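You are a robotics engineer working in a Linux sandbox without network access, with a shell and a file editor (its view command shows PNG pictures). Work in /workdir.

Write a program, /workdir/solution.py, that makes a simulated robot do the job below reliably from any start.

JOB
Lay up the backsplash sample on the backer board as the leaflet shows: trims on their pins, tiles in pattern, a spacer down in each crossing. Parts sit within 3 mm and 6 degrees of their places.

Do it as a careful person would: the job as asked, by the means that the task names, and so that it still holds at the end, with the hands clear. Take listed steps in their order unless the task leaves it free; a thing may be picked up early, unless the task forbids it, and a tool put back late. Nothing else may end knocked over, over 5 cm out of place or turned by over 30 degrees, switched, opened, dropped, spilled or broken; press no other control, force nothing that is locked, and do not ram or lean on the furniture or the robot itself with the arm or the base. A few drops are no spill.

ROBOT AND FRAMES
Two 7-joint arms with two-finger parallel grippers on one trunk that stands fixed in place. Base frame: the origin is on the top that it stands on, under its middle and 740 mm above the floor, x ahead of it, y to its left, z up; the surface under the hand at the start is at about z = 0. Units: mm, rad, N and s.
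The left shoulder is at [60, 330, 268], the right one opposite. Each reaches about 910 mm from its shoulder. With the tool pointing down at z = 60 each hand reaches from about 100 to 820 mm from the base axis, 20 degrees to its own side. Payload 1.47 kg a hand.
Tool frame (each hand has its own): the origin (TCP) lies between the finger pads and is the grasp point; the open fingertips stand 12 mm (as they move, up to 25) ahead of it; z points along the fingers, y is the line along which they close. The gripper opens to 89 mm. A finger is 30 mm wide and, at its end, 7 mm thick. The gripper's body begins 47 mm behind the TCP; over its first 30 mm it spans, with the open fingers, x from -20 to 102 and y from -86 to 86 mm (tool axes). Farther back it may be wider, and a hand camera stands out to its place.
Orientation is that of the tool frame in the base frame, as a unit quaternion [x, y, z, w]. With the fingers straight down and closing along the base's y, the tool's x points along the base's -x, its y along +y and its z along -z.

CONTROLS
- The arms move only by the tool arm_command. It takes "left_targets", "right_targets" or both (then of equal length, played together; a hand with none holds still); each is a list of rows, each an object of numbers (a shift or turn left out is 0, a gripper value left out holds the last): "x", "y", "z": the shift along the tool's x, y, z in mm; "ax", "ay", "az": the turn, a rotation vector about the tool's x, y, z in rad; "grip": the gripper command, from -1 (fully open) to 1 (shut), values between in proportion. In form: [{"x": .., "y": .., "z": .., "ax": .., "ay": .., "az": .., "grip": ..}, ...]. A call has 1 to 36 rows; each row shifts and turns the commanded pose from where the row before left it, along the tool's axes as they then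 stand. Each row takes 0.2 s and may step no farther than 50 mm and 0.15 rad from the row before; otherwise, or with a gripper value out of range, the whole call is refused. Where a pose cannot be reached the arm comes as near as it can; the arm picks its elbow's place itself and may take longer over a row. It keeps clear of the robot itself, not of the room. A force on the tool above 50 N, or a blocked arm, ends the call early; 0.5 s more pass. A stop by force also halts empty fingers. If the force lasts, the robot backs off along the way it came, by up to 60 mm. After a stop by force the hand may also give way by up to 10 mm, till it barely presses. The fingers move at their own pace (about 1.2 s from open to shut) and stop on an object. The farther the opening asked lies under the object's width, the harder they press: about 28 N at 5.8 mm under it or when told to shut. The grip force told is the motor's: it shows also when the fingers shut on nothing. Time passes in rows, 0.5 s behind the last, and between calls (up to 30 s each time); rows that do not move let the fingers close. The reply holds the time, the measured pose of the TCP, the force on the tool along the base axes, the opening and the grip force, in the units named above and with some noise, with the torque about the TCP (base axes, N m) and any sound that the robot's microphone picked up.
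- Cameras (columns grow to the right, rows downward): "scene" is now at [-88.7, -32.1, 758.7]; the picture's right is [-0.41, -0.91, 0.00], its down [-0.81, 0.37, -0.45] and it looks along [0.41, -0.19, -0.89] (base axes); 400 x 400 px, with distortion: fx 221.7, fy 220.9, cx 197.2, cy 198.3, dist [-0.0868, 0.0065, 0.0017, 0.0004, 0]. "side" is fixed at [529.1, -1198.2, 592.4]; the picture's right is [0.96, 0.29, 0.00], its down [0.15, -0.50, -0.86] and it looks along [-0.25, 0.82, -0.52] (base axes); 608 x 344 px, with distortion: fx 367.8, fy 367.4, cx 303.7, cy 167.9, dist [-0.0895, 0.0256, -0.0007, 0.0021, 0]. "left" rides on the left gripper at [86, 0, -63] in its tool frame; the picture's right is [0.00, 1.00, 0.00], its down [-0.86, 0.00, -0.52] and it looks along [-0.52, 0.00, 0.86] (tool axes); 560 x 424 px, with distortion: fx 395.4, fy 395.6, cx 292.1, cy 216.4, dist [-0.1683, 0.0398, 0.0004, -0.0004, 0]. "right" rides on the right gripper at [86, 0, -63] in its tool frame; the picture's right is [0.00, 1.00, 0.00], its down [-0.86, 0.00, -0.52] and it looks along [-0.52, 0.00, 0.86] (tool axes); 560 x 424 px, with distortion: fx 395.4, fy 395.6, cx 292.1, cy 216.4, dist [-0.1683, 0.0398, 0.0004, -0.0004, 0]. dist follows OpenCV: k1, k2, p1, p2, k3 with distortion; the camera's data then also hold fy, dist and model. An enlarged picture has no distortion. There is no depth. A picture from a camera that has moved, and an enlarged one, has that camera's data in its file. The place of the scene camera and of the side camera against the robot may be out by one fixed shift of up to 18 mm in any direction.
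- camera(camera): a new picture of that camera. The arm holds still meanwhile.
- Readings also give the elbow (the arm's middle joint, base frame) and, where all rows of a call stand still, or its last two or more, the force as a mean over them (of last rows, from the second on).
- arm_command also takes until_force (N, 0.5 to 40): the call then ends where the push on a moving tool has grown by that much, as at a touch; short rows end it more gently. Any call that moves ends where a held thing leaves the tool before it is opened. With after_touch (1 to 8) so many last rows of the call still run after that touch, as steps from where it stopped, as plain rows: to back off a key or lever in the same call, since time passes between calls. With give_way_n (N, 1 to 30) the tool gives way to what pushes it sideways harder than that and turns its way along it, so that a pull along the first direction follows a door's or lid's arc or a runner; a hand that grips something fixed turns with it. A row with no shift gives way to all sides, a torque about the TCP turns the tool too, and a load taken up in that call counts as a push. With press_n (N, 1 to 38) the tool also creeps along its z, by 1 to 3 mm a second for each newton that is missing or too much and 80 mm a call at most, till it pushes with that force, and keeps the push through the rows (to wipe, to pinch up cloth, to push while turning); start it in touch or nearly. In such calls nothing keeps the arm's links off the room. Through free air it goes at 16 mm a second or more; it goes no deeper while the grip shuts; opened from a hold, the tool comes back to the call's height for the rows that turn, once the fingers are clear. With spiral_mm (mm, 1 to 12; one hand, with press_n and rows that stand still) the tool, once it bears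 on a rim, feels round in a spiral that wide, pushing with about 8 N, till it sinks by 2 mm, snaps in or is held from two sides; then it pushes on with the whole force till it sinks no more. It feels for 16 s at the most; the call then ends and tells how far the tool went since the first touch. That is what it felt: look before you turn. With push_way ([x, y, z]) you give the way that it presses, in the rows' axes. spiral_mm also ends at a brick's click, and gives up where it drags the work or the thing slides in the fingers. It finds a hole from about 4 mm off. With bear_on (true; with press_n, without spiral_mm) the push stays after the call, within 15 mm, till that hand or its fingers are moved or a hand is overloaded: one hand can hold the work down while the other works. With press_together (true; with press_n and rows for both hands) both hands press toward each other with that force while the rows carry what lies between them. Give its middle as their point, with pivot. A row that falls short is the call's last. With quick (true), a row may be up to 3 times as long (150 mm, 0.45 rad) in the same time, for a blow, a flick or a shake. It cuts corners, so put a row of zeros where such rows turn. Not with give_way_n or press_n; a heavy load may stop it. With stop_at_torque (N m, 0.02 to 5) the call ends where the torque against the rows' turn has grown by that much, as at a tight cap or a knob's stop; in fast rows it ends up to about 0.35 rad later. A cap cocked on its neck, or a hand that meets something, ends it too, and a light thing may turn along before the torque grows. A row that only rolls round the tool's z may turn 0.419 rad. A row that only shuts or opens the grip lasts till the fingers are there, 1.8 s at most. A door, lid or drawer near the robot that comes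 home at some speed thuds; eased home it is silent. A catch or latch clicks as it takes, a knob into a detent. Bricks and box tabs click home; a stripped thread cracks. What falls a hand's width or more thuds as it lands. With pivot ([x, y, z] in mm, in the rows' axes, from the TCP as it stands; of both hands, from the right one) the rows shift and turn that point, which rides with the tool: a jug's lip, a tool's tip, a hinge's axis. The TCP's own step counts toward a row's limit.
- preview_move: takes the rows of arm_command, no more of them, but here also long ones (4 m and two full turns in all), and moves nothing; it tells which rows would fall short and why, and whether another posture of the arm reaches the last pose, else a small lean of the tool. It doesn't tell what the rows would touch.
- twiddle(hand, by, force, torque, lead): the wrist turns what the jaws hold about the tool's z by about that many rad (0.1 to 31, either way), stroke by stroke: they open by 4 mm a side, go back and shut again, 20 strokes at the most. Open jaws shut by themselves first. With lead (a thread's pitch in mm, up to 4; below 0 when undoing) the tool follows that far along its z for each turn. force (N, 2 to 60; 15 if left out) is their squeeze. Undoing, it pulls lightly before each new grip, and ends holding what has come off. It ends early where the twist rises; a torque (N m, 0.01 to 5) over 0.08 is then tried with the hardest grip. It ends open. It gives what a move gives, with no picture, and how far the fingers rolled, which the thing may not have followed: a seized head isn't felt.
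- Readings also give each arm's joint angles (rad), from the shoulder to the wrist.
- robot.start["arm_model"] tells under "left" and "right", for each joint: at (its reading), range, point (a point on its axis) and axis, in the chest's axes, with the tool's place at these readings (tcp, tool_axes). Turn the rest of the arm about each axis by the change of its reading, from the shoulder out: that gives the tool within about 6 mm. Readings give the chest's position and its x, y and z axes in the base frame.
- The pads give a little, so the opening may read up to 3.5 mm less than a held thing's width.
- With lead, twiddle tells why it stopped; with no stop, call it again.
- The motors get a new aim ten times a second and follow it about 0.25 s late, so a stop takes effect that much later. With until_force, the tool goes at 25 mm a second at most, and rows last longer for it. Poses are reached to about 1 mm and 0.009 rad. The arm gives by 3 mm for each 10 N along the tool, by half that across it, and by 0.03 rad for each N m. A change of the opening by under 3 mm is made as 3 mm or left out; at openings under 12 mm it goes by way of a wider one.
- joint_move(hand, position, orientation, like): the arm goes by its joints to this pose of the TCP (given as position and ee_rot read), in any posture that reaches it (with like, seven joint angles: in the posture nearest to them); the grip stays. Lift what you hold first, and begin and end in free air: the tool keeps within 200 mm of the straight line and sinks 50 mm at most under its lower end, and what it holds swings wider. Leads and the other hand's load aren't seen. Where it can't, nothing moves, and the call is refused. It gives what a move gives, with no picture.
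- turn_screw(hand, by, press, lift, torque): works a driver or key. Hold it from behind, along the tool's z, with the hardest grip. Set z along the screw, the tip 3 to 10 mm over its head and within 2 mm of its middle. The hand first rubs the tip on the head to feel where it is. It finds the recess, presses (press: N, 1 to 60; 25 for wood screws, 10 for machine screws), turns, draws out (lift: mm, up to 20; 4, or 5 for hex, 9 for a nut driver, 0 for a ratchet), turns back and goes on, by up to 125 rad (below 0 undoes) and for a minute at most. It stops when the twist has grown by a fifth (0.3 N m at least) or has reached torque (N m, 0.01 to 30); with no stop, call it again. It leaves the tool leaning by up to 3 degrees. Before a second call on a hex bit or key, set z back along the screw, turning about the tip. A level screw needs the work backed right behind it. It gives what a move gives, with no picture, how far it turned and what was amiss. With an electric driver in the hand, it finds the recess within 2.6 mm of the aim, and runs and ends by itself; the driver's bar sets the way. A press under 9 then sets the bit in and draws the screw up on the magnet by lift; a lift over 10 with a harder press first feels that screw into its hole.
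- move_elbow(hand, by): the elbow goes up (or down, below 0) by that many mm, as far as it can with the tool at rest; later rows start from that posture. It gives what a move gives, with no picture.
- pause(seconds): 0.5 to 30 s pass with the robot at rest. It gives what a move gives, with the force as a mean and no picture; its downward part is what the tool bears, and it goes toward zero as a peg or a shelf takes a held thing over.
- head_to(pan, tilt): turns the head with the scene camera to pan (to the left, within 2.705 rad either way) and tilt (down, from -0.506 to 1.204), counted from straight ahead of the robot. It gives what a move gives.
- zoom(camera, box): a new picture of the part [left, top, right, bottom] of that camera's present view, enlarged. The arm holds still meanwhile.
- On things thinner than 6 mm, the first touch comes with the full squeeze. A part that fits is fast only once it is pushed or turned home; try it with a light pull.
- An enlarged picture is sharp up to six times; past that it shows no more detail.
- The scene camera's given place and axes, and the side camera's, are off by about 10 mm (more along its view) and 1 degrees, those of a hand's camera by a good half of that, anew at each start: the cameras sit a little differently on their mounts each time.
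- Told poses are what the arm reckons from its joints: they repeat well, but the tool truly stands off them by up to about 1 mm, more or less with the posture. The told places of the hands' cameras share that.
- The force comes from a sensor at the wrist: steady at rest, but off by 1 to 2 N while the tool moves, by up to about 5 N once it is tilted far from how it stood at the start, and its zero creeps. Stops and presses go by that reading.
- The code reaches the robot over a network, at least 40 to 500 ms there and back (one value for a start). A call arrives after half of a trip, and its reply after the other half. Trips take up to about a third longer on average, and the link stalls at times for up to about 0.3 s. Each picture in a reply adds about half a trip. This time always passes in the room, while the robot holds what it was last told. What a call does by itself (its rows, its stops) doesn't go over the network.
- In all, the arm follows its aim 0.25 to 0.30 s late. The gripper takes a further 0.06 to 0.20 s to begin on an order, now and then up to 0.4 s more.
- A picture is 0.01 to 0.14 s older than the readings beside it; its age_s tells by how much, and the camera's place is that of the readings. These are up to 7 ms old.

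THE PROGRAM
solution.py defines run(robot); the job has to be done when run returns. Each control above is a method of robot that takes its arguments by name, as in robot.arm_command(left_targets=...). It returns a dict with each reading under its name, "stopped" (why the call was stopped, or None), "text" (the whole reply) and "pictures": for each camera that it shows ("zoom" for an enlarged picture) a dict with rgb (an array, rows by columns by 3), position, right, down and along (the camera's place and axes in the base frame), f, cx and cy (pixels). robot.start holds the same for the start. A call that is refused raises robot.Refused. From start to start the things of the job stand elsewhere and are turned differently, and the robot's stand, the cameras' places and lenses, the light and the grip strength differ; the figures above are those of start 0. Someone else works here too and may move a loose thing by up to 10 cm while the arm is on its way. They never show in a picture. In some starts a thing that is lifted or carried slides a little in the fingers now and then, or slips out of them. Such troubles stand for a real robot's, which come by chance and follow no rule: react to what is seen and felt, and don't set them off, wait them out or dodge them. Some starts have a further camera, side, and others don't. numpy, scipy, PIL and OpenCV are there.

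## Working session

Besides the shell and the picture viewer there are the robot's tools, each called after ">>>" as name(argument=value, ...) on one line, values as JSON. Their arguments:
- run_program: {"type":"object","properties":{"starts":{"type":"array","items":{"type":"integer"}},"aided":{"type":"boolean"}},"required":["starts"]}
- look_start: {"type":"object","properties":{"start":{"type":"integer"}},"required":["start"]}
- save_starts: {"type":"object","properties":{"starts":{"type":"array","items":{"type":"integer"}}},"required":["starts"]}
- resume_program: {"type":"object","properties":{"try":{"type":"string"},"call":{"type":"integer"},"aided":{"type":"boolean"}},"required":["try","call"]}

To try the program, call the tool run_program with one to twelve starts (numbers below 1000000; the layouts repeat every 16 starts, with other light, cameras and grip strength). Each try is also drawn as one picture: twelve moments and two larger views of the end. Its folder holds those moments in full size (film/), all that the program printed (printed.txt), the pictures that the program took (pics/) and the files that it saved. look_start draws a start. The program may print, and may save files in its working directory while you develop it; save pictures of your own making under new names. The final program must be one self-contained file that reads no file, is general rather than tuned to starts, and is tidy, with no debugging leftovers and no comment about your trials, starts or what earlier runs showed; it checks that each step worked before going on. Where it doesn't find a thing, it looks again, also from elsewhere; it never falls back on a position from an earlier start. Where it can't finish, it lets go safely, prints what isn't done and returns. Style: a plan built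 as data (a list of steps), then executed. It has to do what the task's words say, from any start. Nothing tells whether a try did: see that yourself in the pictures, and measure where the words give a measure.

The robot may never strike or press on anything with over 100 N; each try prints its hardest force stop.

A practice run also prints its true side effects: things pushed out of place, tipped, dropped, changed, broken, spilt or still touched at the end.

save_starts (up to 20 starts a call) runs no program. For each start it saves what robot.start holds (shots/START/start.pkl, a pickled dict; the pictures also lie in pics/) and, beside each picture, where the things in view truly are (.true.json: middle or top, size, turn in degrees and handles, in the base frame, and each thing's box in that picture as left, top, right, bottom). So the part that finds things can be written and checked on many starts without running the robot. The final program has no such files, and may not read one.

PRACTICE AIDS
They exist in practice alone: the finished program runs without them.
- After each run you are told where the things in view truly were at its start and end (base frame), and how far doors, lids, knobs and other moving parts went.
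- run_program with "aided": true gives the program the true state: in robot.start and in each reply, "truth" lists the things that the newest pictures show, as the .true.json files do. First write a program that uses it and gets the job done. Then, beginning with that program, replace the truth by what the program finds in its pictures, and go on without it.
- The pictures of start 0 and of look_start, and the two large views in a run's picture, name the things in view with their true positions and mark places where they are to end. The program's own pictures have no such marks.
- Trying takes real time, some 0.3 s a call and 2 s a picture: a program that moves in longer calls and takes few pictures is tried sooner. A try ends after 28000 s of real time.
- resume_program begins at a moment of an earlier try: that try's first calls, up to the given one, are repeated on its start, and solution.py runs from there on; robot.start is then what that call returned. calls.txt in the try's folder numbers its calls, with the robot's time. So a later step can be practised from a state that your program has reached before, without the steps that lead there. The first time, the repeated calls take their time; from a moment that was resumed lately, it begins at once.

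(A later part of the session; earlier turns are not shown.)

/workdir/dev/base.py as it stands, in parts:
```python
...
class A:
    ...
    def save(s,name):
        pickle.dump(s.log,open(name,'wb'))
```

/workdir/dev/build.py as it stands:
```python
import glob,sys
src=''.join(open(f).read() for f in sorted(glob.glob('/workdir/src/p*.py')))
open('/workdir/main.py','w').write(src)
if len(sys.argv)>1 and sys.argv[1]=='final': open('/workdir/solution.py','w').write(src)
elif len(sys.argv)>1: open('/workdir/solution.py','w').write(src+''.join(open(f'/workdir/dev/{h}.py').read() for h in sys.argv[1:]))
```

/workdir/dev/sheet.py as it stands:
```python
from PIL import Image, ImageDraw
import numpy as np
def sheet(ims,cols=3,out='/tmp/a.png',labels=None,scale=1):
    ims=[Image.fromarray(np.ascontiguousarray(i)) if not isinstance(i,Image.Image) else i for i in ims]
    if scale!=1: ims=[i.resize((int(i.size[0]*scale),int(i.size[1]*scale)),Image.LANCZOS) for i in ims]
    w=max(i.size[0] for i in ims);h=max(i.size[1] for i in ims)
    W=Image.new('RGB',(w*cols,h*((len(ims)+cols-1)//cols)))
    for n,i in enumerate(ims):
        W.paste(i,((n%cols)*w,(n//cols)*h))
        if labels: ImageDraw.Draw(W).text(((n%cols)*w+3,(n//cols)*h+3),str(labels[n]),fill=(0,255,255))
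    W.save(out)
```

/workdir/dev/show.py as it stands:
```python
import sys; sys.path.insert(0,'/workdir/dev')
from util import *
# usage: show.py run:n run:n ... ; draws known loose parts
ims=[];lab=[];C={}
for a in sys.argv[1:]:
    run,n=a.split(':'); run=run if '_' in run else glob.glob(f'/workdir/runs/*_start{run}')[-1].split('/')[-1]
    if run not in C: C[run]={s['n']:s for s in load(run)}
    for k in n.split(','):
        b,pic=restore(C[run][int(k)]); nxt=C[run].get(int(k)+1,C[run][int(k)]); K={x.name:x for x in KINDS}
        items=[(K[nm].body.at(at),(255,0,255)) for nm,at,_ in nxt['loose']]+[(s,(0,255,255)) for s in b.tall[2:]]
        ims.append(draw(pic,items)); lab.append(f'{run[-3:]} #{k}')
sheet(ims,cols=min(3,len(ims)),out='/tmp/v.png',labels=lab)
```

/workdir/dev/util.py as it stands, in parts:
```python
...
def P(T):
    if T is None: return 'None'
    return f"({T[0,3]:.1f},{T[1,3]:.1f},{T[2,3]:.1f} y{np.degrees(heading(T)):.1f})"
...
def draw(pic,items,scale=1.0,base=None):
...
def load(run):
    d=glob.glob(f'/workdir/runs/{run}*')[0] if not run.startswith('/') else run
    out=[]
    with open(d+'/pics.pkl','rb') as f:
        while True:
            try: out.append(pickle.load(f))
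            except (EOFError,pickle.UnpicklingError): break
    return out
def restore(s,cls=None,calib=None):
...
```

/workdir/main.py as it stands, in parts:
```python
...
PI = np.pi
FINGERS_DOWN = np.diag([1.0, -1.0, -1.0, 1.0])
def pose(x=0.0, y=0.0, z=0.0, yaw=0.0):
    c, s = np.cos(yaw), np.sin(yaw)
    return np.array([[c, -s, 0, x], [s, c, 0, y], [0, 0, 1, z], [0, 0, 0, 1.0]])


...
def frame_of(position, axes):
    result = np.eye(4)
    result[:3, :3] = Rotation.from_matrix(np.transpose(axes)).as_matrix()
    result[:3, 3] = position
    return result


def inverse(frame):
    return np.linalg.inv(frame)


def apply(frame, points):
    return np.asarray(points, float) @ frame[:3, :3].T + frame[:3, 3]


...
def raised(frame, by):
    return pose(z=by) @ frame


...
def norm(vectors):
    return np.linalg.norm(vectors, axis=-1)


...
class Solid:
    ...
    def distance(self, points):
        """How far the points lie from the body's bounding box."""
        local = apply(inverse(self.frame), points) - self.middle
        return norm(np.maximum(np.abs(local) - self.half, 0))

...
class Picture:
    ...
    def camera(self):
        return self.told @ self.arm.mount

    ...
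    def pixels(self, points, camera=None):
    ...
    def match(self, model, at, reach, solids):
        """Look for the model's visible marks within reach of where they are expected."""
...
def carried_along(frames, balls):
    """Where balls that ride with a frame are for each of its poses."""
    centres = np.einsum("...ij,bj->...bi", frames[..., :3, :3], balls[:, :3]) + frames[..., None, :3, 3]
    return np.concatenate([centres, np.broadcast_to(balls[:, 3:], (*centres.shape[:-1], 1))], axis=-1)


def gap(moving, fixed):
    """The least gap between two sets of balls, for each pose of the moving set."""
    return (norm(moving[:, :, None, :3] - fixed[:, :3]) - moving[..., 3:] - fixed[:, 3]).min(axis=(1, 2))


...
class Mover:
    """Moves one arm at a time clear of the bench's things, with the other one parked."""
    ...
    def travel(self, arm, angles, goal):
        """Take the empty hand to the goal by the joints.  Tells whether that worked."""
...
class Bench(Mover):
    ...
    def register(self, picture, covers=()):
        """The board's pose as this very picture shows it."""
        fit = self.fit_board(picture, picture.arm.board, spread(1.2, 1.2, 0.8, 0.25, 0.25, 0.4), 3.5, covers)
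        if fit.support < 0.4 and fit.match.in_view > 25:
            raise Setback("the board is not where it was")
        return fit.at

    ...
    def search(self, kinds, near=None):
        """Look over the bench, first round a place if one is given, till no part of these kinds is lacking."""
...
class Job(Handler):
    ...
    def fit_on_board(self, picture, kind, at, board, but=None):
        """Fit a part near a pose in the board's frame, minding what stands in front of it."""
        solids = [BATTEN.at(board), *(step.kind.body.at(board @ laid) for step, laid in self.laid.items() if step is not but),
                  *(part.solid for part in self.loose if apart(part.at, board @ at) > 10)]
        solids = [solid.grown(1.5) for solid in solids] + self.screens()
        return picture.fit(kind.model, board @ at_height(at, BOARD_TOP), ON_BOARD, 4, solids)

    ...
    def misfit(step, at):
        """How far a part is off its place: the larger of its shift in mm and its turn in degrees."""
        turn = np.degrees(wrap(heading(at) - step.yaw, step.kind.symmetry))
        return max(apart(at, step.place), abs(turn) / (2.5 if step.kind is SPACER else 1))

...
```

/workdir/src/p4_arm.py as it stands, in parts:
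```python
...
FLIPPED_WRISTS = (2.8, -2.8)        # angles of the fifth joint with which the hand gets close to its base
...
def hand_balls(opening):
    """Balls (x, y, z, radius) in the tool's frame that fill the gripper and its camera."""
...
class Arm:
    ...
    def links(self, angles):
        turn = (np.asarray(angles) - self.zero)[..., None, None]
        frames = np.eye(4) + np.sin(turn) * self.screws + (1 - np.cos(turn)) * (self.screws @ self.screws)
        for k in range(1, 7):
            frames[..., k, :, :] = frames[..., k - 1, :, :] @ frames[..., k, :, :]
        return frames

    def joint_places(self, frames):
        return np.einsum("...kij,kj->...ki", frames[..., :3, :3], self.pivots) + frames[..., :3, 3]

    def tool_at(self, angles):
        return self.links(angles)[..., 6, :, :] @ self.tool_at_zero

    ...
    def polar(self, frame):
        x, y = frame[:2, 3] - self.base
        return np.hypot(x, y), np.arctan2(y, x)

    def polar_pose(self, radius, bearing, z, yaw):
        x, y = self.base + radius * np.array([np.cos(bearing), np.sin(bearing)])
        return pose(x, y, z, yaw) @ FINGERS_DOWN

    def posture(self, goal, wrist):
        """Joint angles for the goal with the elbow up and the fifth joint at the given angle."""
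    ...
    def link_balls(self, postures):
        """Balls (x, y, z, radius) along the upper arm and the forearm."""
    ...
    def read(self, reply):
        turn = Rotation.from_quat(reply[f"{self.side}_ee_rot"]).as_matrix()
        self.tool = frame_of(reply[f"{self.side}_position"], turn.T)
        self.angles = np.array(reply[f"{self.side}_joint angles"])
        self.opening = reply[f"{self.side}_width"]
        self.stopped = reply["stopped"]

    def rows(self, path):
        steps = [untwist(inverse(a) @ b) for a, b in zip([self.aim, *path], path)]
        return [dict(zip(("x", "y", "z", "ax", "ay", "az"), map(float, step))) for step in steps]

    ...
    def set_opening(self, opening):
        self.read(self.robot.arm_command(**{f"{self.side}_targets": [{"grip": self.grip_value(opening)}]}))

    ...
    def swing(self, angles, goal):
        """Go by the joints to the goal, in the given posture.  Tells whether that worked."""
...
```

```bash
cd /workdir && cat > /tmp/d1.py <<'EOF'
import sys,re; sys.path.insert(0,'/workdir/dev')
from util import *
ims=[];lab=[];tot=0
for run in ('012_start200','012_start204','012_start206','012_start205'):
    S={s['n']:s for s in load(run)}
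    L=open(f'/workdir/runs/{run}/log.txt').read().split('\n')
    ns=[]
    for i,l in enumerate(L):
        if "DOUBT ['" in l:
            m=[re.search(r'note #(\d+)',x) for x in L[max(0,i-3):i]]; ns+=[int(x[1]) for x in m if x][-1:]
    for n in ns[:5]:
        b,pic=restore(S[n]); board=b.register(pic); out=[]
        for step,at in b.laid.items():
            fit=b.fit_on_board(pic,step.kind,at,board,but=step); mis=b.misfit(step,inverse(board)@fit.at)
            if fit.match.in_view>30 and (mis>1.8 or fit.support<0.4):
                out.append(f"{step.name}: {fit.hits}/{fit.match.in_view} pin{fit.pinning} {P(inverse(step.place)@inverse(board)@fit.at)}")
                if len(ims)<6 and tot%3==0:
                    im=draw(pic,[(fit,(255,0,255))],scale=2); c=(pic.pixels(apply(fit.at,(0,0,5)))*2).astype(int)
                    x0=int(np.clip(c[0]-280,0,1120-560)); y0=int(np.clip(c[1]-212,0,848-424)); ims.append(im[y0:y0+424,x0:x0+560]); lab.append(f'{run[-3:]} {n} {step.name}')
                tot+=1
        print(run[-3:],n,'; '.join(out))
sheet(ims,cols=3,out='/tmp/v.png',labels=lab)
EOF
python3 /tmp/d1.py
```

```text
200 62 right white tile of row 1: 52/52 pin18 (2.3,0.2,0.0 y-0.1)
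200 115 right white tile of row 1: 50/50 pin16 (1.7,-0.9,0.0 y-0.5)
200 123 right white tile of row 1: 69/69 pin34 (-0.1,2.3,-0.0 y-0.2); middle green tile of row 1: 66/69 pin31 (0.8,2.5,0.0 y-0.5)
200 153 right white tile of row 4: 86/86 pin18 (2.0,0.5,-0.0 y0.2)
200 183 
204 63 
204 109 middle green tile of row 1: 56/57 pin26 (-0.1,2.5,-0.0 y-0.7); right white tile of row 1: 52/52 pin17 (1.2,1.8,-0.0 y-0.4)
204 126 right white tile of row 1: 52/52 pin17 (1.1,1.8,-0.0 y-0.6); middle green tile of row 1: 51/68 pin16 (-0.4,2.5,-0.0 y-0.6)
204 132 right white tile of row 1: 52/52 pin17 (1.2,1.9,-0.0 y-0.7); middle green tile of row 1: 58/68 pin23 (-0.1,2.8,-0.0 y-0.7)
204 139 left blue liner of row 3: 62/96 pin14 (0.0,2.0,0.0 y0.2); left white tile of row 4: 75/87 pin18 (-1.5,1.0,-0.0 y-0.4)
206 135 
206 172 middle blue liner of row 3: 61/63 pin8 (0.3,2.1,-0.0 y-0.1)
206 181 left blue liner of row 3: 34/60 pin4 (-0.2,2.1,0.0 y0.1); middle blue liner of row 3: 36/53 pin4 (1.3,1.0,0.0 y-2.1); left spacer over row 1: 39/44 pin30 (1.6,1.3,-0.0 y-0.0); right spacer over row 1: 33/35 pin28 (0.6,1.8,0.0 y0.1); left spacer over row 2: 35/41 pin24 (1.6,1.3,0.0 y-2.3)
206 186 left spacer over row 1: 39/45 pin30 (1.4,1.3,-0.0 y0.2); left spacer over row 2: 36/41 pin25 (1.5,1.3,0.0 y-2.6)
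206 197 
205 60 right white tile of row 1: 85/85 pin17 (2.0,0.6,-0.0 y0.1)
205 73 
205 79 left white tile of row 1: 49/58 pin15 (-1.9,-3.0,0.0 y0.2)
205 120 right blue liner of row 3: 70/77 pin7 (3.8,0.3,-0.0 y-0.1)
205 126 
```

View /tmp/v.png

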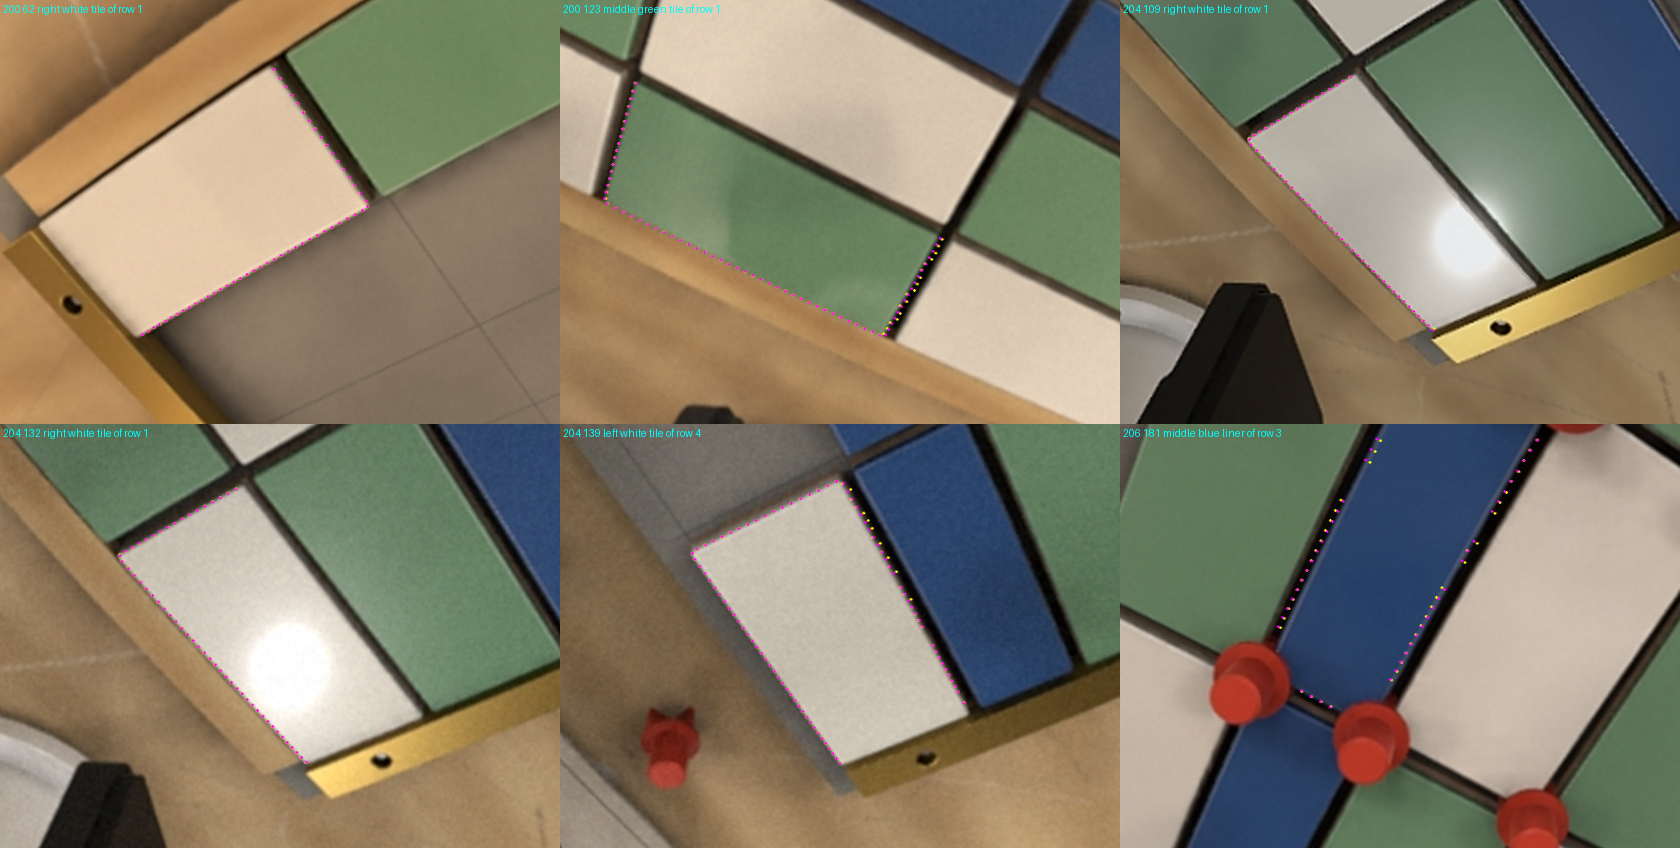

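```bash
cd /workdir && grep -n "STOP" runs/012_start201/log.txt | grep -v "as much as was asked\|left the tool" | sed -e 's/  */ /g' | cut -c1-330; V=1 W=170 dev/L 012_start201 690 703 | grep -v "fit_b\|picture"; echo; V=1 W=170 dev/L 012_start201 880 898| grep -v "fit_b\|picture"; echo; V=1 W=170 dev/L 012_start201 1050 1092| grep -v "fit_b\|picture\|enter" | tail -22
```

```text
910:[ 701.8 c519] . arm_c r 6 (355.4,-292.8,46.5 y90.6) w 18.0 F [2.2, -0.2, 5.1] q [2.38, -0.42, -2.05, 2.37, 2.5, -0.66, 2.38] {'until_force': 4} STOP stopped in row 5 (right hand): the force on the tool passed its limit at 50 N (the readings are from after the stop); the commanded pose is now the measured one 
[ 690.0 c514] . arm_c r 10 (12.0,-497.3,27.8 y96.2) w 46.4 F [0.8, -0.3, 0.0] {'until_force': 5} 
[ 690.0 c514] feel_down by 28.0 short 0.6
[ 692.0 c515] . arm_c r 1 (12.1,-497.2,27.9 y96.2) w 33.9 F [1.4, -0.4, 1.0] 
[ 692.0 c515] pick_up blue liner (12.2,-496.8,0.0 y96.4) hold (0.0,0.0,27.2 y0.0) w 33.9 TRUE [12.0, -495.0, 5.0] y-84.0 t0
[ 698.5 c516] . arm_c r 29 (354.1,-290.4,54.4 y90.6) w 33.9 F [0.7, -0.1, -0.8] 
[ 698.5 c517] in_hand #129 hold (-2.6,-0.6,27.2 y0.8) 33/70 pin10
[ 698.5 c517] line_up goal (354.0,-292.9,38.9 y90.9) from (354.1,-290.4,54.4 y90.6)
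[ 699.9 c518] . arm_c r 1 (354.0,-293.0,50.9 y90.6) w 33.9 F [0.9, -0.4, -0.5] 
[ 701.8 c519] . arm_c r 6 (355.4,-292.8,46.5 y90.6) w 18.0 F [2.2, -0.2, 5.1] {'until_force': 4} STOP stopped in row 5 (right hand): the force on the tool passed its limi
[ 701.8 c519] feel_down by 15.0 short 10.6
[ 702.9 c520] . arm_c r 2 (354.2,-293.2,53.3 y90.6) w 27.3 F [0.6, -0.4, -0.3] 
[ 702.9 c521] SETBACK the blue liner is not seen between the fingers

[ 881.1 c657] . joint r 0 (449.2,-85.9,100.4 y99.0) w 61.5 F [1.2, 0.0, 0.0] dq 0.03 
[ 881.1 c658] enter 32 routes -> right cost 2.6 (448.9,-86.3,100.0 y99.0) (448.9,-86.3,25.5 y99.0) (448.9,-86.3,70.5 y99.0) (401.2,-383.5,70.5 y90.7) (401.2,-383.5,52.5 y
[ 881.1 c659] note wanted (451.6,-104.4,0.0 y99.1) #166 green:1 white:1 blue :0 trim:0 space:6
[ 882.9 c660] . arm_c r 1 (447.3,-74.7,100.4 y98.9) w 61.5 F [1.1, -0.2, 0.0] 
[ 882.9 c661] enter 32 routes -> right cost 4.0 (446.8,-74.8,100.0 y99.1) (446.8,-74.8,25.5 y99.1) (446.8,-74.8,70.5 y99.1) (401.0,-368.5,70.5 y90.7) (401.0,-368.5,52.5 y
[ 884.2 c662] . arm_c r 2 (447.1,-74.8,53.4 y98.9) w 61.5 F [1.1, -0.3, -0.1] 
[ 884.2 c663] note wanted (451.1,-103.3,0.0 y99.0) #167 green:1 white:1 blue :0 trim:0 space:6
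[ 885.6 c664] . arm_c r 1 (446.4,-73.3,53.7 y98.9) w 61.5 F [1.1, -0.3, 0.0] 
[ 888.4 c665] . arm_c r 10 (446.4,-73.5,25.3 y98.9) w 61.5 F [1.1, -0.2, 0.1] {'until_force': 5} 
[ 888.4 c665] feel_down by 28.0 short -0.2
[ 889.8 c666] . arm_c r 1 (446.6,-73.3,25.7 y98.9) w 49.9 F [1.2, 0.1, 0.5] 
[ 889.8 c666] pick_up white tile (451.1,-103.3,0.0 y99.0) hold (30.0,0.0,25.5 y0.0) w 49.9 TRUE [451.0, -101.0, 11.0] y99.0 t15
[ 894.4 c667] . arm_c r 19 (401.4,-368.8,52.8 y90.6) w 49.9 F [1.0, -0.2, -1.0] 
[ 894.4 c668] in_hand #168 hold (16.3,-0.6,25.5 y-0.3) 29/55 pin14
[ 896.0 c669] . arm_c r 1 (400.1,-382.9,53.5 y90.2) w 49.9 F [1.3, -0.2, -0.9] 
[ 896.0 c670] in_hand #169 hold (2.0,-2.1,20.2 y-1.2 tilt0.8,2.0) 55/70 pin15
[ 897.6 c671] . arm_c r 1 (401.5,-396.9,47.9 y89.1 tilt0.5,2.1) w 49.9 F [1.2, -0.3, -0.7] 
[ 897.6 c672] SETBACK the white tile is not seen between the fingers

[1061.6 c775] . arm_c l 1 (399.3,-291.9,39.0 y90.6) w 49.9 F [0.0, 0.8, -0.6] 
[1062.6 c776] . arm_c l 1 (399.9,-293.3,39.4 y90.6) w 49.9 F [0.0, 0.6, -1.0] 
[1063.7 c777] . arm_c l 1 (399.9,-293.2,39.5 y90.6) w 53.6 F [0.1, 0.7, -0.2] 
[1065.5 c778] . arm_c l 1 (399.8,-293.3,62.6 y90.6) w 53.6 F [0.2, 0.6, 0.0] 
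[1065.5 c779] gauge #193 green tile (1.8,87.7,12.0 y0.9) 102/107 pin32 TRUE [399.0, -292.0, 17.0] y-89.0 t0
[1067.0 c780] . arm_c l 1 (400.3,-292.8,99.6 y90.6) w 53.6 F [0.0, 0.7, 0.4] 
[1069.0 c781] . joint l 0 (314.6,-134.9,369.5 y90.6) w 53.6 F [0.5, 0.7, 0.4] dq 0.04 
[1072.3 c782] . joint l 0 (510.9,456.5,381.7 y92.2 tilt2.4,-4.2) w 53.6 F [0.3, 0.8, 0.0] dq 0.31 
[1074.8 c783] . joint l 0 (25.0,727.2,399.6 y94.9) w 53.6 F [0.1, 0.4, -0.1] dq 0.06 
[1077.6 c784] . joint r 0 (367.7,-636.2,220.3 y-92.8) w 0.0 F [0.7, -0.4, 0.4] dq 0.01 
[1079.6 c785] . joint r 0 (438.0,-294.8,59.7 y-89.8) w 0.0 F [1.0, -0.4, 0.3] dq 0.40 
[1082.8 c787] . arm_c r 7 (438.6,-294.7,40.1 y-89.8) w 0.0 F [0.9, -0.3, 0.3] {'until_force': 5} 
[1082.8 c787] feel_down by 20.0 short 0.5
[1084.5 c788] . arm_c r 5 (424.5,-294.6,39.4 y-90.0) w 0.0 F [1.2, -0.5, 0.4] {'until_force': 6} 
[1084.5 c789] gauge #194 green tile (5.2,80.3,12.0 y0.7) 35/49 pin1 TRUE [392.0, -292.0, 17.0] y-90.0 t0
[1086.2 c790] . arm_c r 2 (421.3,-294.8,39.6 y-89.8) w 0.0 F [1.4, -0.3, 0.4] {'until_force': 6} 
[1086.2 c791] gauge #195 green tile (7.1,77.5,12.0 y0.3) 45/45 pin2 TRUE [389.0, -292.0, 17.0] y-90.0 t0
[1087.5 c792] . arm_c r 1 (420.4,-294.3,39.3 y-89.8) w 0.0 F [1.0, -0.5, 0.3] {'until_force': 6} 
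[1087.5 c793] gauge #196 green tile (6.2,76.3,12.0 y0.2) 46/46 pin2 TRUE [388.0, -292.0, 17.0] y-90.0 t0
[1089.8 c794] . arm_c r 2 (423.8,-295.9,74.6 y-89.8) w 0.0 F [0.9, -0.3, 0.1] 
[1091.8 c795] . arm_c r 2 (388.5,-264.5,78.3 y-89.6) w 0.0 F [0.9, -0.3, 0.3] 
[1091.8 c796] SETBACK the green tile does not lie where it was put
```

```bash
cd /workdir && W=190 dev/L 012_start207 200 225 | grep -v "fit_b\|picture"; echo;  W=190 dev/L 012_start207 645 712 | grep -v "fit_b\|picture\|enter"; echo; W=190 dev/L 012_start205 642 666 | grep -v "fit_b\|picture\|enter";  W=190 dev/L 012_start205 760 790 | grep -v "fit_b\|picture\|enter"
```

```text
[ 202.6 c138] enter 246 routes -> right cost -11.9 (291.2,-492.7,200.0 y-60.0)
[ 202.6 c139] note #35 green:4 white:4 blue :3 trim:0 space:6
[ 204.8 c140] enter 249 routes -> right cost -12.0 (335.4,-252.1,170.0 y30.0)
[ 204.8 c141] note #36 green:4 white:4 blue :3 trim:0 space:6
[ 206.8 c142] enter 250 routes -> right cost -12.0 (370.9,-328.7,170.0 y0.0)
[ 206.8 c143] note #37 green:4 white:4 blue :3 trim:0 space:6
[ 206.8 c143] doubtful_steps DOUBT ['left white tile of row 1']
[ 210.5 c144] enter 3 routes -> right cost 0.0 (240.0,-158.7,78.0 y-89.7)
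[ 210.5 c145] gauge #38 white tile (-108.8,-69.7,12.0 y-0.1) 88/88 pin18 TRUE [240.0, -184.0, 17.0] y90.0 t0
[ 216.8 c149] enter 32 routes -> right cost 2.3 (189.1,-492.3,107.3 y167.4) (187.3,-499.6,31.5 y167.4 tilt-17.3,0.5) (189.1,-492.3,70.5 y167.4) (256.2,-386.0,70.5 y90.3) (256.2,-386.0,52.5 y
[ 216.8 c150] note wanted (205.1,-495.6,6.4 y167.3 tilt-18.0,0.4) #39 green:4 white:4 blue :3 trim:0 space:6
[ 216.8 c150] enter 32 routes -> NONE
[ 216.8 c150] SETBACK a white tile lies otherwise than it seemed
[ 222.4 c152] enter 249 routes -> right cost -12.0 (335.4,-252.1,170.0 y30.0)
[ 222.4 c153] note #40 green:4 white:4 blue :3 trim:0 space:6
[ 224.3 c154] enter 250 routes -> right cost -12.0 (370.9,-328.7,170.0 y0.0)
[ 224.3 c155] note #41 green:4 white:4 blue :3 trim:0 space:6
[ 224.3 c155] doubtful_steps DOUBT []
[ 224.3 c155] enter 32 routes -> NONE
[ 224.3 c155] move_aside -> False
[ 224.3 c155] drag_clear -> False
[ 224.3 c155] SETBACK no white tile can be brought to its place

[ 647.8 c516] note wanted (446.5,-477.1,0.0 y47.5) #138 green:1 white:2 blue :2 trim:0 space:6
[ 650.5 c520] note wanted (444.1,-479.4,0.0 y47.6) #139 green:1 white:2 blue :2 trim:0 space:6
[ 654.2 c522] feel_down by 28.0 short 0.2
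[ 656.1 c523] pick_up blue liner (444.1,-479.4,0.0 y47.6) hold (30.0,0.0,27.2 y0.0) w 34.0 TRUE [449.0, -474.0, 11.0] y47.0 t24
[ 659.0 c525] SETBACK the blue liner is not seen between the fingers
[ 665.2 c527] feel_down by 49.0 short 4.1
[ 672.4 c533] note #141 green:1 white:2 blue :2 trim:0 space:6
[ 674.2 c535] note #142 green:1 white:2 blue :2 trim:0 space:6
[ 674.2 c535] doubtful_steps DOUBT []
[ 677.8 c539] note wanted (449.5,-475.4,0.0 y47.6) #143 green:1 white:2 blue :2 trim:0 space:6
[ 680.0 c543] SETBACK the blue liner is not where it was
[ 682.8 c546] note #145 green:1 white:2 blue :2 trim:0 space:6
[ 685.2 c548] note #146 green:1 white:2 blue :2 trim:0 space:6
[ 687.2 c550] note #147 green:1 white:2 blue :2 trim:0 space:6
[ 687.2 c550] doubtful_steps DOUBT []
[ 692.5 c554] note wanted (446.7,-563.9,0.0 y48.4) #148 green:1 white:2 blue :2 trim:0 space:6
[ 694.6 c558] note wanted (446.7,-563.8,0.0 y48.5) #149 green:1 white:2 blue :2 trim:0 space:6
[ 697.5 c559] feel_down by 28.0 short -0.2
[ 699.5 c560] pick_up blue liner (446.7,-563.8,0.0 y48.5) hold (0.0,0.0,27.2 y180.0) w 34.0 TRUE [447.0, -564.0, 5.0] y48.0 t0
[ 706.9 c562] in_hand #150 hold (-0.5,-0.5,30.5 y179.9 tilt-0.1,-4.2) 43/48 pin13
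[ 707.8 c564] in_hand #151 hold (0.1,-0.7,28.6 y180.0) 50/52 pin11
[ 708.8 c566] in_hand #152 hold (-0.8,-0.5,30.3 y179.8 tilt-0.1,-4.3) 43/49 pin13
[ 709.7 c568] in_hand #153 hold (-0.4,-0.4,28.1 y-180.0 tilt-0.1,-0.6) 50/52 pin11
[ 710.7 c569] SETBACK the blue liner does not line up

[ 642.2 c484] SETBACK the right hand did not get where it was sent
[ 644.7 c487] note #117 green:1 white:2 blue :1 trim:0 space:6
[ 647.0 c489] note #118 green:1 white:2 blue :0 trim:0 space:6
[ 649.1 c491] note #119 green:1 white:2 blue :0 trim:0 space:6
[ 652.6 c493] note #120 green:1 white:2 blue :0 trim:0 space:6
[ 652.6 c493] doubtful_steps DOUBT ['right white tile of row 1'] [cpu 1.27]
[ 658.0 c496] gauge #121 white tile (109.2,-69.3,12.0 y0.3) 87/88 pin17 TRUE [243.0, -399.0, 17.0] y90.0 t0
[ 660.1 c499] drag white tile [-0.99 -0.56] (242.6,-400.0,48.6 y90.5)
[ 662.7 c501] feel_down by 12.0 short 5.1
[ 665.3 c505] gauge #122 white tile (108.6,-69.6,12.0 y0.1) 88/88 pin18 TRUE [243.0, -399.0, 17.0] y90.0 t0
[ 665.3 c505] move_aside -> False
[ 665.3 c505] drag_clear -> False
[ 665.3 c505] SETBACK no blue liner can be brought to its place
[ 760.2 c580] SETBACK the right hand did not get where it was sent
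[ 762.7 c583] note #141 green:1 white:2 blue :0 trim:0 space:6
[ 765.7 c585] note #142 green:1 white:2 blue :0 trim:0 space:6
[ 768.0 c587] note #143 green:1 white:2 blue :0 trim:0 space:6
[ 768.0 c587] doubtful_steps DOUBT ['left white tile of row 1', 'right white tile of row 1', 'left green tile of row 2']
[ 772.1 c589] gauge #144 white tile (-108.6,-70.0,12.0 y0.3) 61/63 pin16 TRUE [242.0, -181.0, 17.0] y-90.0 t0
[ 776.3 c591] gauge #145 white tile (108.8,-69.1,12.0 y0.2) 88/88 pin18 TRUE [243.0, -399.0, 17.0] y90.0 t0
[ 778.9 c594] drag white tile [-0.61 -0.83] (242.9,-399.7,48.6 y90.4)
[ 781.5 c596] feel_down by 12.0 short 5.4
[ 784.2 c600] gauge #146 white tile (108.7,-69.6,12.0 y0.1) 87/87 pin18 TRUE [243.0, -399.0, 17.0] y90.0 t0
[ 788.4 c602] gauge #147 green tile (-108.6,-15.8,12.0 y0.6) 66/88 pin18 TRUE [296.0, -182.0, 17.0] y-90.0 t0
[ 788.4 c602] move_aside -> False
[ 788.4 c602] drag_clear -> False
[ 788.4 c602] SETBACK no white tile can be brought to its place
```

```bash
cd /workdir && cat > /tmp/d2.py <<'EOF'
import sys,re; sys.path.insert(0,'/workdir/dev')
from util import *
S={s['n']:s for s in load('012_start202')}
b,pic=restore(S[168]); T=pic.tool
print('tool in leaflet',P(inverse(b.leaflet)@T),(inverse(b.leaflet)@T)[:3,2])
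for dz in (0,-28):
    H=carried_along(raised(T,dz)[None],hand_balls(26))[0]
    for s,nm in zip(b.tall[2:],('card','foot')):
        d=s.distance(H[:,:3])-H[:,3]; k=d.argmin(); print(dz,nm,d.min().round(1),hand_balls(26)[k],apply(inverse(b.leaflet),H[k,:3]))
# self collision cases
for run,side,q in (('012_start204',0,[1.3,-0.26,-0.52,2.9,2.87,-0.48,2.35]),('012_start207',1,[-0.49,-0.31,-0.51,2.95,2.82,-0.48,2.75])):
    arm=b.arms[side]; q=np.array(q); L=arm.link_balls(q[None]); H=carried_along(arm.tool_at(q[None]),hand_balls(50))
    f=arm.links(q); pl=arm.joint_places(f); print('wrist r',norm(pl[4:7,:2]-arm.base),pl[4:7,2],'tool r',arm.polar(arm.tool_at(q))[0])
    print(' hand gap',gap(H,arm.column),'forearm',[gap(L[:,k:k+1],arm.column).round(0)[0] for k in range(7,14)])
EOF
python3 /tmp/d2.py; V=1 W=200 dev/L 012_start202 1280 1287 | grep "arm_c"; V=1 W=200 dev/L 012_start202 1575 1588 | grep "arm_c"; ls runs/012_start202/film; grep -h "arm_c.*until" runs/012_start202/log.txt | awk '{t=substr($0,2,6)+0; if(t>1230&&t<1545) print}' | sed -e 's/ q \[[^]]*\]//' | cut -c1-110 | grep "r 10"
```

```text
tool in leaflet (246.2,64.1,67.2 y-8.5) [-0.22  0.03 -0.98]
0 card 15.4 [-7.   20.    1.42  9.  ] [236.21  45.39  67.33]
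0 foot 23.8 [ -7.   -20.     1.42   9.  ] [242.1   84.96  67.31]
-28 card 16.3 [  0.    26.   -22.58  19.  ] [247.3   37.69  61.21]
-28 foot 23.8 [ -7.   -20.     1.42   9.  ] [242.1   84.95  39.31]
wrist r [209.08 209.08 137.22] [294.4  294.4  197.07] tool r 137.70343437683874
 hand gap [23.02] forearm [np.float64(225.0), np.float64(181.0), np.float64(142.0), np.float64(111.0), np.float64(92.0), np.float64(88.0), np.float64(101.0)]
wrist r [194.41 194.41 124.53] [292.4  292.4  194.94] tool r 125.24320419037063
 hand gap [18.74] forearm [np.float64(222.0), np.float64(176.0), np.float64(135.0), np.float64(102.0), np.float64(80.0), np.float64(74.0), np.float64(86.0)]
[1281.6 c767] . arm_c r 1 (574.5,-141.0,99.9 y-99.2 tilt0.1,12.7) w 25.5 F [0.1, -0.1, 0.2] 
[1283.4 c769] . arm_c r 1 (574.8,-140.6,66.9 y-99.2 tilt-0.0,12.7) w 25.5 F [-0.1, -0.1, 0.5] 
[1286.0 c771] . arm_c r 10 (575.3,-140.6,63.5 y-99.2 tilt0.1,12.7) w 25.5 F [0.0, -0.9, 0.4] {'until_force': 5} STOP stopped in row 4 (right hand): the force on the tool changed by as much as was aske
[1579.2 c928] . arm_c r 1 (574.1,-141.1,99.9 y-99.9 tilt0.0,12.7) w 25.5 F [0.8, 0.3, 0.7] 
[1580.8 c930] . arm_c r 1 (574.3,-140.7,66.7 y-99.9 tilt-0.1,12.7) w 25.5 F [0.8, 0.1, 0.9] 
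[1584.8 c932] . arm_c r 10 (574.6,-141.1,40.4 y-99.8 tilt0.4,12.9) w 25.5 F [-0.9, 0.1, 2.3] {'until_force': 5} 
[1587.0 c933] . arm_c r 1 (574.4,-141.4,39.7 y-100.3 tilt-0.0,12.9) w 14.1 F [0.6, -0.3, 1.1] 
00_0s.png
01_50s.png
02_100s.png
03_169s.png
04_268s.png
05_410s.png
06_562s.png
07_733s.png
08_904s.png
09_1114s.png
10_1374s.png
11_1652s.png
[1240.8 c746]    . arm_c r 10 (574.3,-141.2,66.1 y-99.2 tilt-0.0,12.7) w 26.3 F [0.8, 0.1, 1.1] {'until_force'
[1286.0 c771]    . arm_c r 10 (575.3,-140.6,63.5 y-99.2 tilt0.1,12.7) w 25.5 F [0.0, -0.9, 0.4] {'until_force'
[1330.8 c796]    . arm_c r 10 (574.9,-140.7,61.6 y-99.7 tilt-0.1,12.5) w 25.5 F [0.6, -0.5, 1.0] {'until_force
[1372.6 c819]    . arm_c r 10 (574.6,-140.4,55.1 y-99.2 tilt0.0,12.6) w 25.9 F [0.8, -0.1, 0.3] {'until_force'
[1415.0 c842]    . arm_c r 10 (574.9,-140.6,49.5 y-99.6 tilt0.2,12.7) w 25.9 F [0.5, 0.0, 0.7] {'until_force':
[1458.3 c865]    . arm_c r 10 (574.4,-141.1,47.8 y-98.7 tilt0.3,13.1) w 25.9 F [0.4, 0.5, 0.3] {'until_force':
[1498.4 c886]    . arm_c r 10 (574.4,-141.3,44.1 y-99.6 tilt0.4,12.6) w 25.5 F [0.4, 0.5, 0.1] {'until_force':
[1541.5 c909]    . arm_c r 10 (574.7,-140.8,42.6 y-98.9 tilt0.2,12.8) w 26.3 F [0.8, 0.2, 0.8] {'until_force':
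```

```bash
cd /workdir && grep "wanted (57" runs/012_start202/log.txt | sed 's/.*#\([0-9]*\).*/\1/' | tr '\n' ' '; python3 dev/show.py 202:168,225 && python3 -c "
from PIL import Image
a=Image.open('/tmp/v.png'); b=Image.open('/workdir/runs/012_start202/film/10_1374s.png'); print(b.size); b.thumbnail((1120,700)); W=Image.new('RGB',(1120,424+b.size[1])); W.paste(a,(0,0)); W.paste(b,(0,424)); W.save('/tmp/v.png')"
```

```text
167 168 175 176 183 184 190 191 197 198 204 205 210 211 217 218 224 225 (640, 400)
```

View /tmp/v.png

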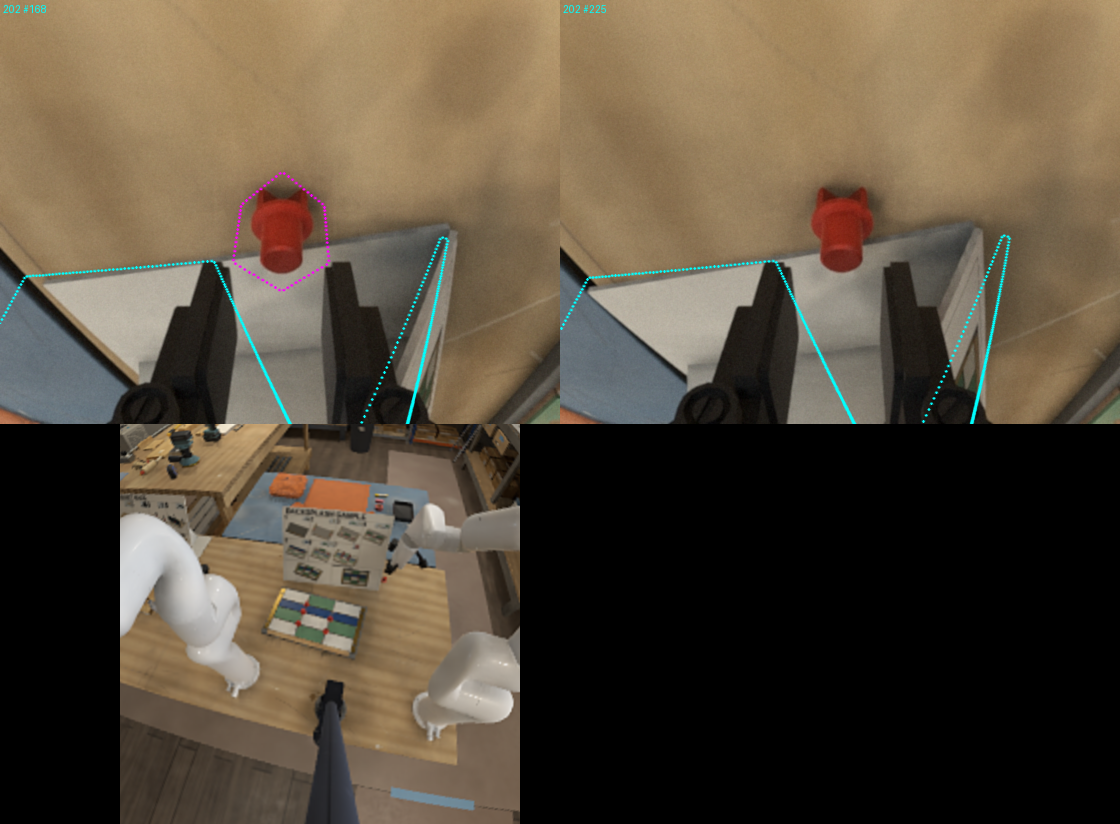

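```bash
cd /workdir && python3 -c "
from PIL import Image
b=Image.open('/workdir/runs/012_start202/film/10_1374s.png').crop((340,60,520,200)).resize((900,700),Image.LANCZOS)
import glob
fs=sorted(glob.glob('shots/*/pics/000_side.png'))[:1]; print(fs)
c=Image.open('start0/pics/000_side.png'); print(c.size)
c=c.crop((130,20,330,175)).resize((900,700),Image.LANCZOS)
W=Image.new('RGB',(1800,700)); W.paste(b,(0,0)); W.paste(c,(900,0)); W.save('/tmp/v.png')"
```

```text
['shots/0/pics/000_side.png']
(608, 344)
```

View /tmp/v.png

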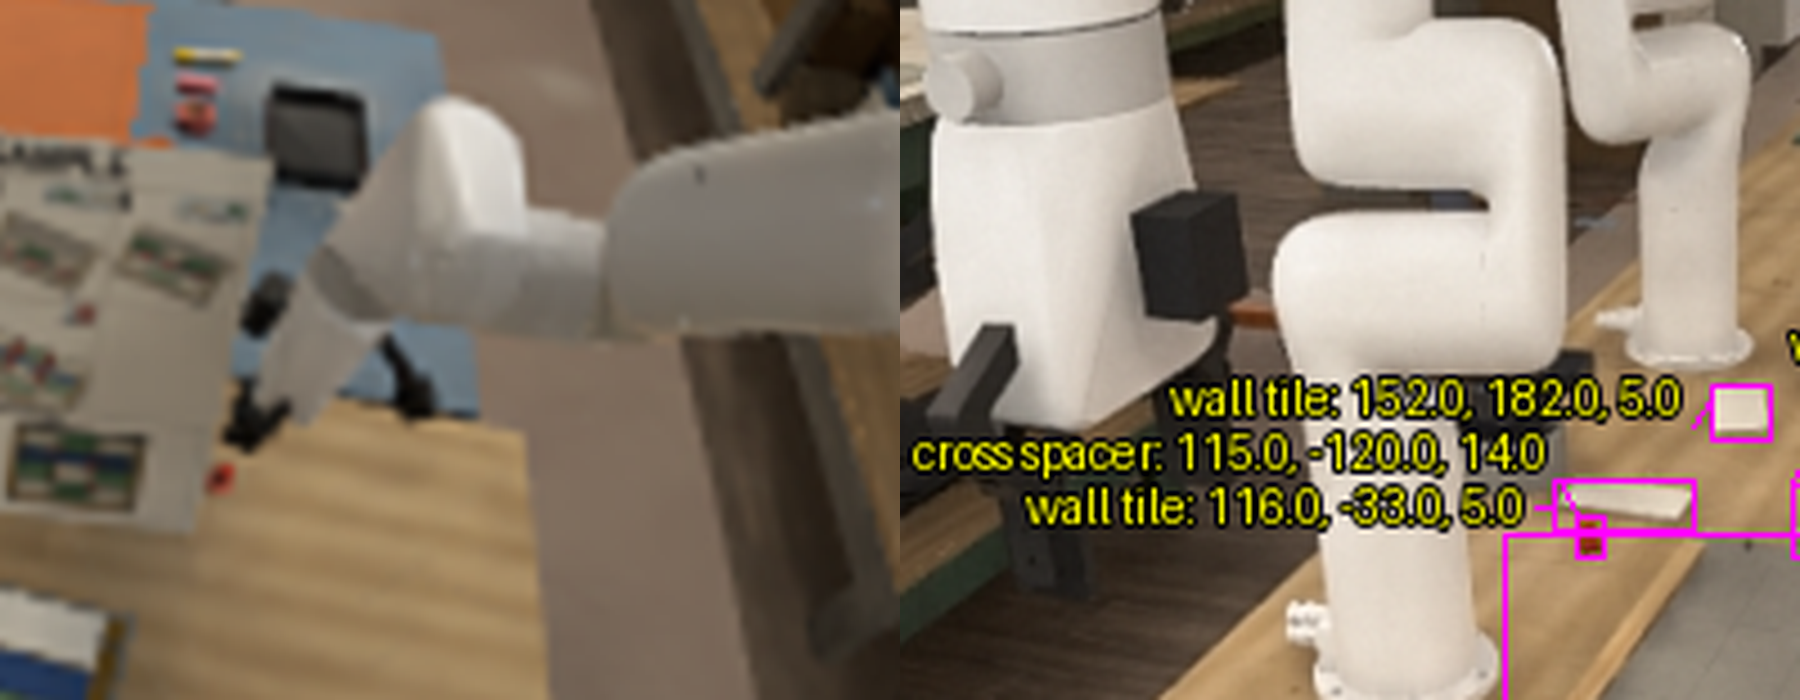

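```bash
cd /workdir && cat > dev/probe2.py <<'EOF'


def run(robot):
    import pickle
    m = Mover(robot); arm = m.arms[1]; out = []
    for yaw in (0.5, 0.5 + PI / 2, 0.5 - PI / 2):
        goal = pose(250, -700, 190, yaw) @ FINGERS_DOWN
        arm.swing(arm.posture(goal, 0.0), goal)
        if yaw < 0: arm.set_opening(26)
        r = robot.camera(camera='side')['pictures']['side']
        cam = frame_of(r['position'], [r['right'], r['down'], r['along']])
        p = apply(inverse(cam), apply(arm.tool, (0, 0, -110))); u, v = p[:2] / p[2] * r['f'] + (r['cx'], r['cy'])
        z = robot.zoom(camera='side', box=[int(u - 110), int(max(v - 110, 0)), int(u + 110), int(max(v - 110, 0) + 220)])['pictures']['zoom']
        out.append((z, arm.tool, arm.opening, arm.angles))
    pickle.dump(out, open('probe.pkl', 'wb'))
    # how near to its base the flipped hand gets
    res = []
    arm.set_opening(60)
    for bearing, rel in ((-0.5, 0), (-0.5, PI / 2), (-0.5, PI), (-0.5, -PI / 2), (0.5, PI / 4), (0.5, 3 * PI / 4)):
        goal = arm.polar_pose(240, bearing, 150, bearing + rel)
        mid = arm.polar_pose(330, bearing, 375, bearing + rel)
        q = next((q for q in (arm.posture(goal, w) for w in FLIPPED_WRISTS) if q is not None), None)
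        if q is None or not m.travel(arm, q, goal): print('no', bearing, rel); continue
        for z in (25, 60, 100):
            path = [arm.polar_pose(240, bearing, z, bearing + rel)] + [arm.polar_pose(r, bearing, z, bearing + rel) for r in range(200, 99, -5)]
            t = robot.preview_move(right_targets=arm.rows(path))['text']
            import re
            k = re.search(r'row (\d+)', t); print(bearing, round(rel, 2), z, 'first short r', k and 200 - 5 * (int(k[1]) - 2), k and t[t.find('(row') + 7:][:40])
EOF
python3 dev/build.py probe2
```

```text
(no output)
```

>>> run_program(starts=[0], aided=true)

```text
start 0: the program crashed; ended at 9 s after 4 calls; force stops 0; side effects: none; picture: runs/013_start0/film.png
truly, at the start (base frame, mm): backer board middle [301.0, -274.0, 11.0], turned -91.0 degrees; edge trim middle [466.0, -729.0, 6.0], turned 75.0 degrees; edge trim middle [390.0, -641.0, 6.0], turned -98.0 degrees; wall tile middle [197.0, -677.0, 5.0], turned 45.0 degrees; wall tile middle [565.0, 188.0, 5.0], turned 39.0 degrees; wall tile middle [299.0, 120.0, 5.0], turned -84.0 degrees; wall tile middle [505.0, 5.0, 5.0], turned -139.0 degrees; wall tile middle [297.0, -14.0, 5.0], turned -99.0 degrees; wall tile middle [383.0, 140.0, 5.0], turned -82.0 degrees; liner tile middle [409.0, -542.0, 5.0], turned -86.0 degrees; liner tile middle [59.0, -472.0, 5.0], turned 44.0 degrees; liner tile middle [299.0, -547.0, 5.0], turned 150.0 degrees; wall tile middle [152.0, 182.0, 5.0], turned 108.0 degrees; wall tile middle [386.0, -1.0, 5.0], turned -106.0 degrees; wall tile middle [116.0, -33.0, 5.0], turned 180.0 degrees; cross spacer middle [115.0, -120.0, 14.0], turned 1.0 degrees
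truly, at the end (base frame, mm): backer board middle [301.0, -274.0, 11.0], turned -91.0 degrees; edge trim middle [466.0, -729.0, 6.0], turned 75.0 degrees; edge trim middle [390.0, -641.0, 6.0], turned -98.0 degrees; wall tile middle [197.0, -677.0, 5.0], turned 45.0 degrees; wall tile middle [565.0, 188.0, 5.0], turned 39.0 degrees; wall tile middle [299.0, 120.0, 5.0], turned -84.0 degrees; wall tile middle [505.0, 5.0, 5.0], turned -139.0 degrees; wall tile middle [297.0, -14.0, 5.0], turned -99.0 degrees; wall tile middle [383.0, 140.0, 5.0], turned -82.0 degrees; liner tile middle [409.0, -542.0, 5.0], turned -86.0 degrees; liner tile middle [59.0, -472.0, 5.0], turned 44.0 degrees; liner tile middle [299.0, -547.0, 5.0], turned 150.0 degrees; wall tile middle [152.0, 182.0, 5.0], turned 108.0 degrees; wall tile middle [386.0, -1.0, 5.0], turned -106.0 degrees; wall tile middle [116.0, -33.0, 5.0], turned 180.0 degrees; cross spacer middle [115.0, -120.0, 14.0], turned 1.0 degrees
Traceback (most recent call last):
  File "solution.py", line 1862, in run
    arm.swing(arm.posture(goal, 0.0), goal)
    ~~~~~~~~~^^^^^^^^^^^^^^^^^^^^^^^^^^^^^^
  File "solution.py", line 813, in swing
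    return arrived and np.abs(self.angles - angles).max() < 0.5
                              ~~~~~~~~~~~~^~~~~~~~
TypeError: unsupported operand type(s) for -: 'float' and 'NoneType'
```

```bash
cd /workdir && sed -i 's/for yaw in (0.5, 0.5 + PI \/ 2, 0.5 - PI \/ 2):/for yaw in (0.5, 1.7, 0.5 - PI \/ 2):/' dev/probe2.py && python3 dev/build.py probe2
```

```text
(no output)
```

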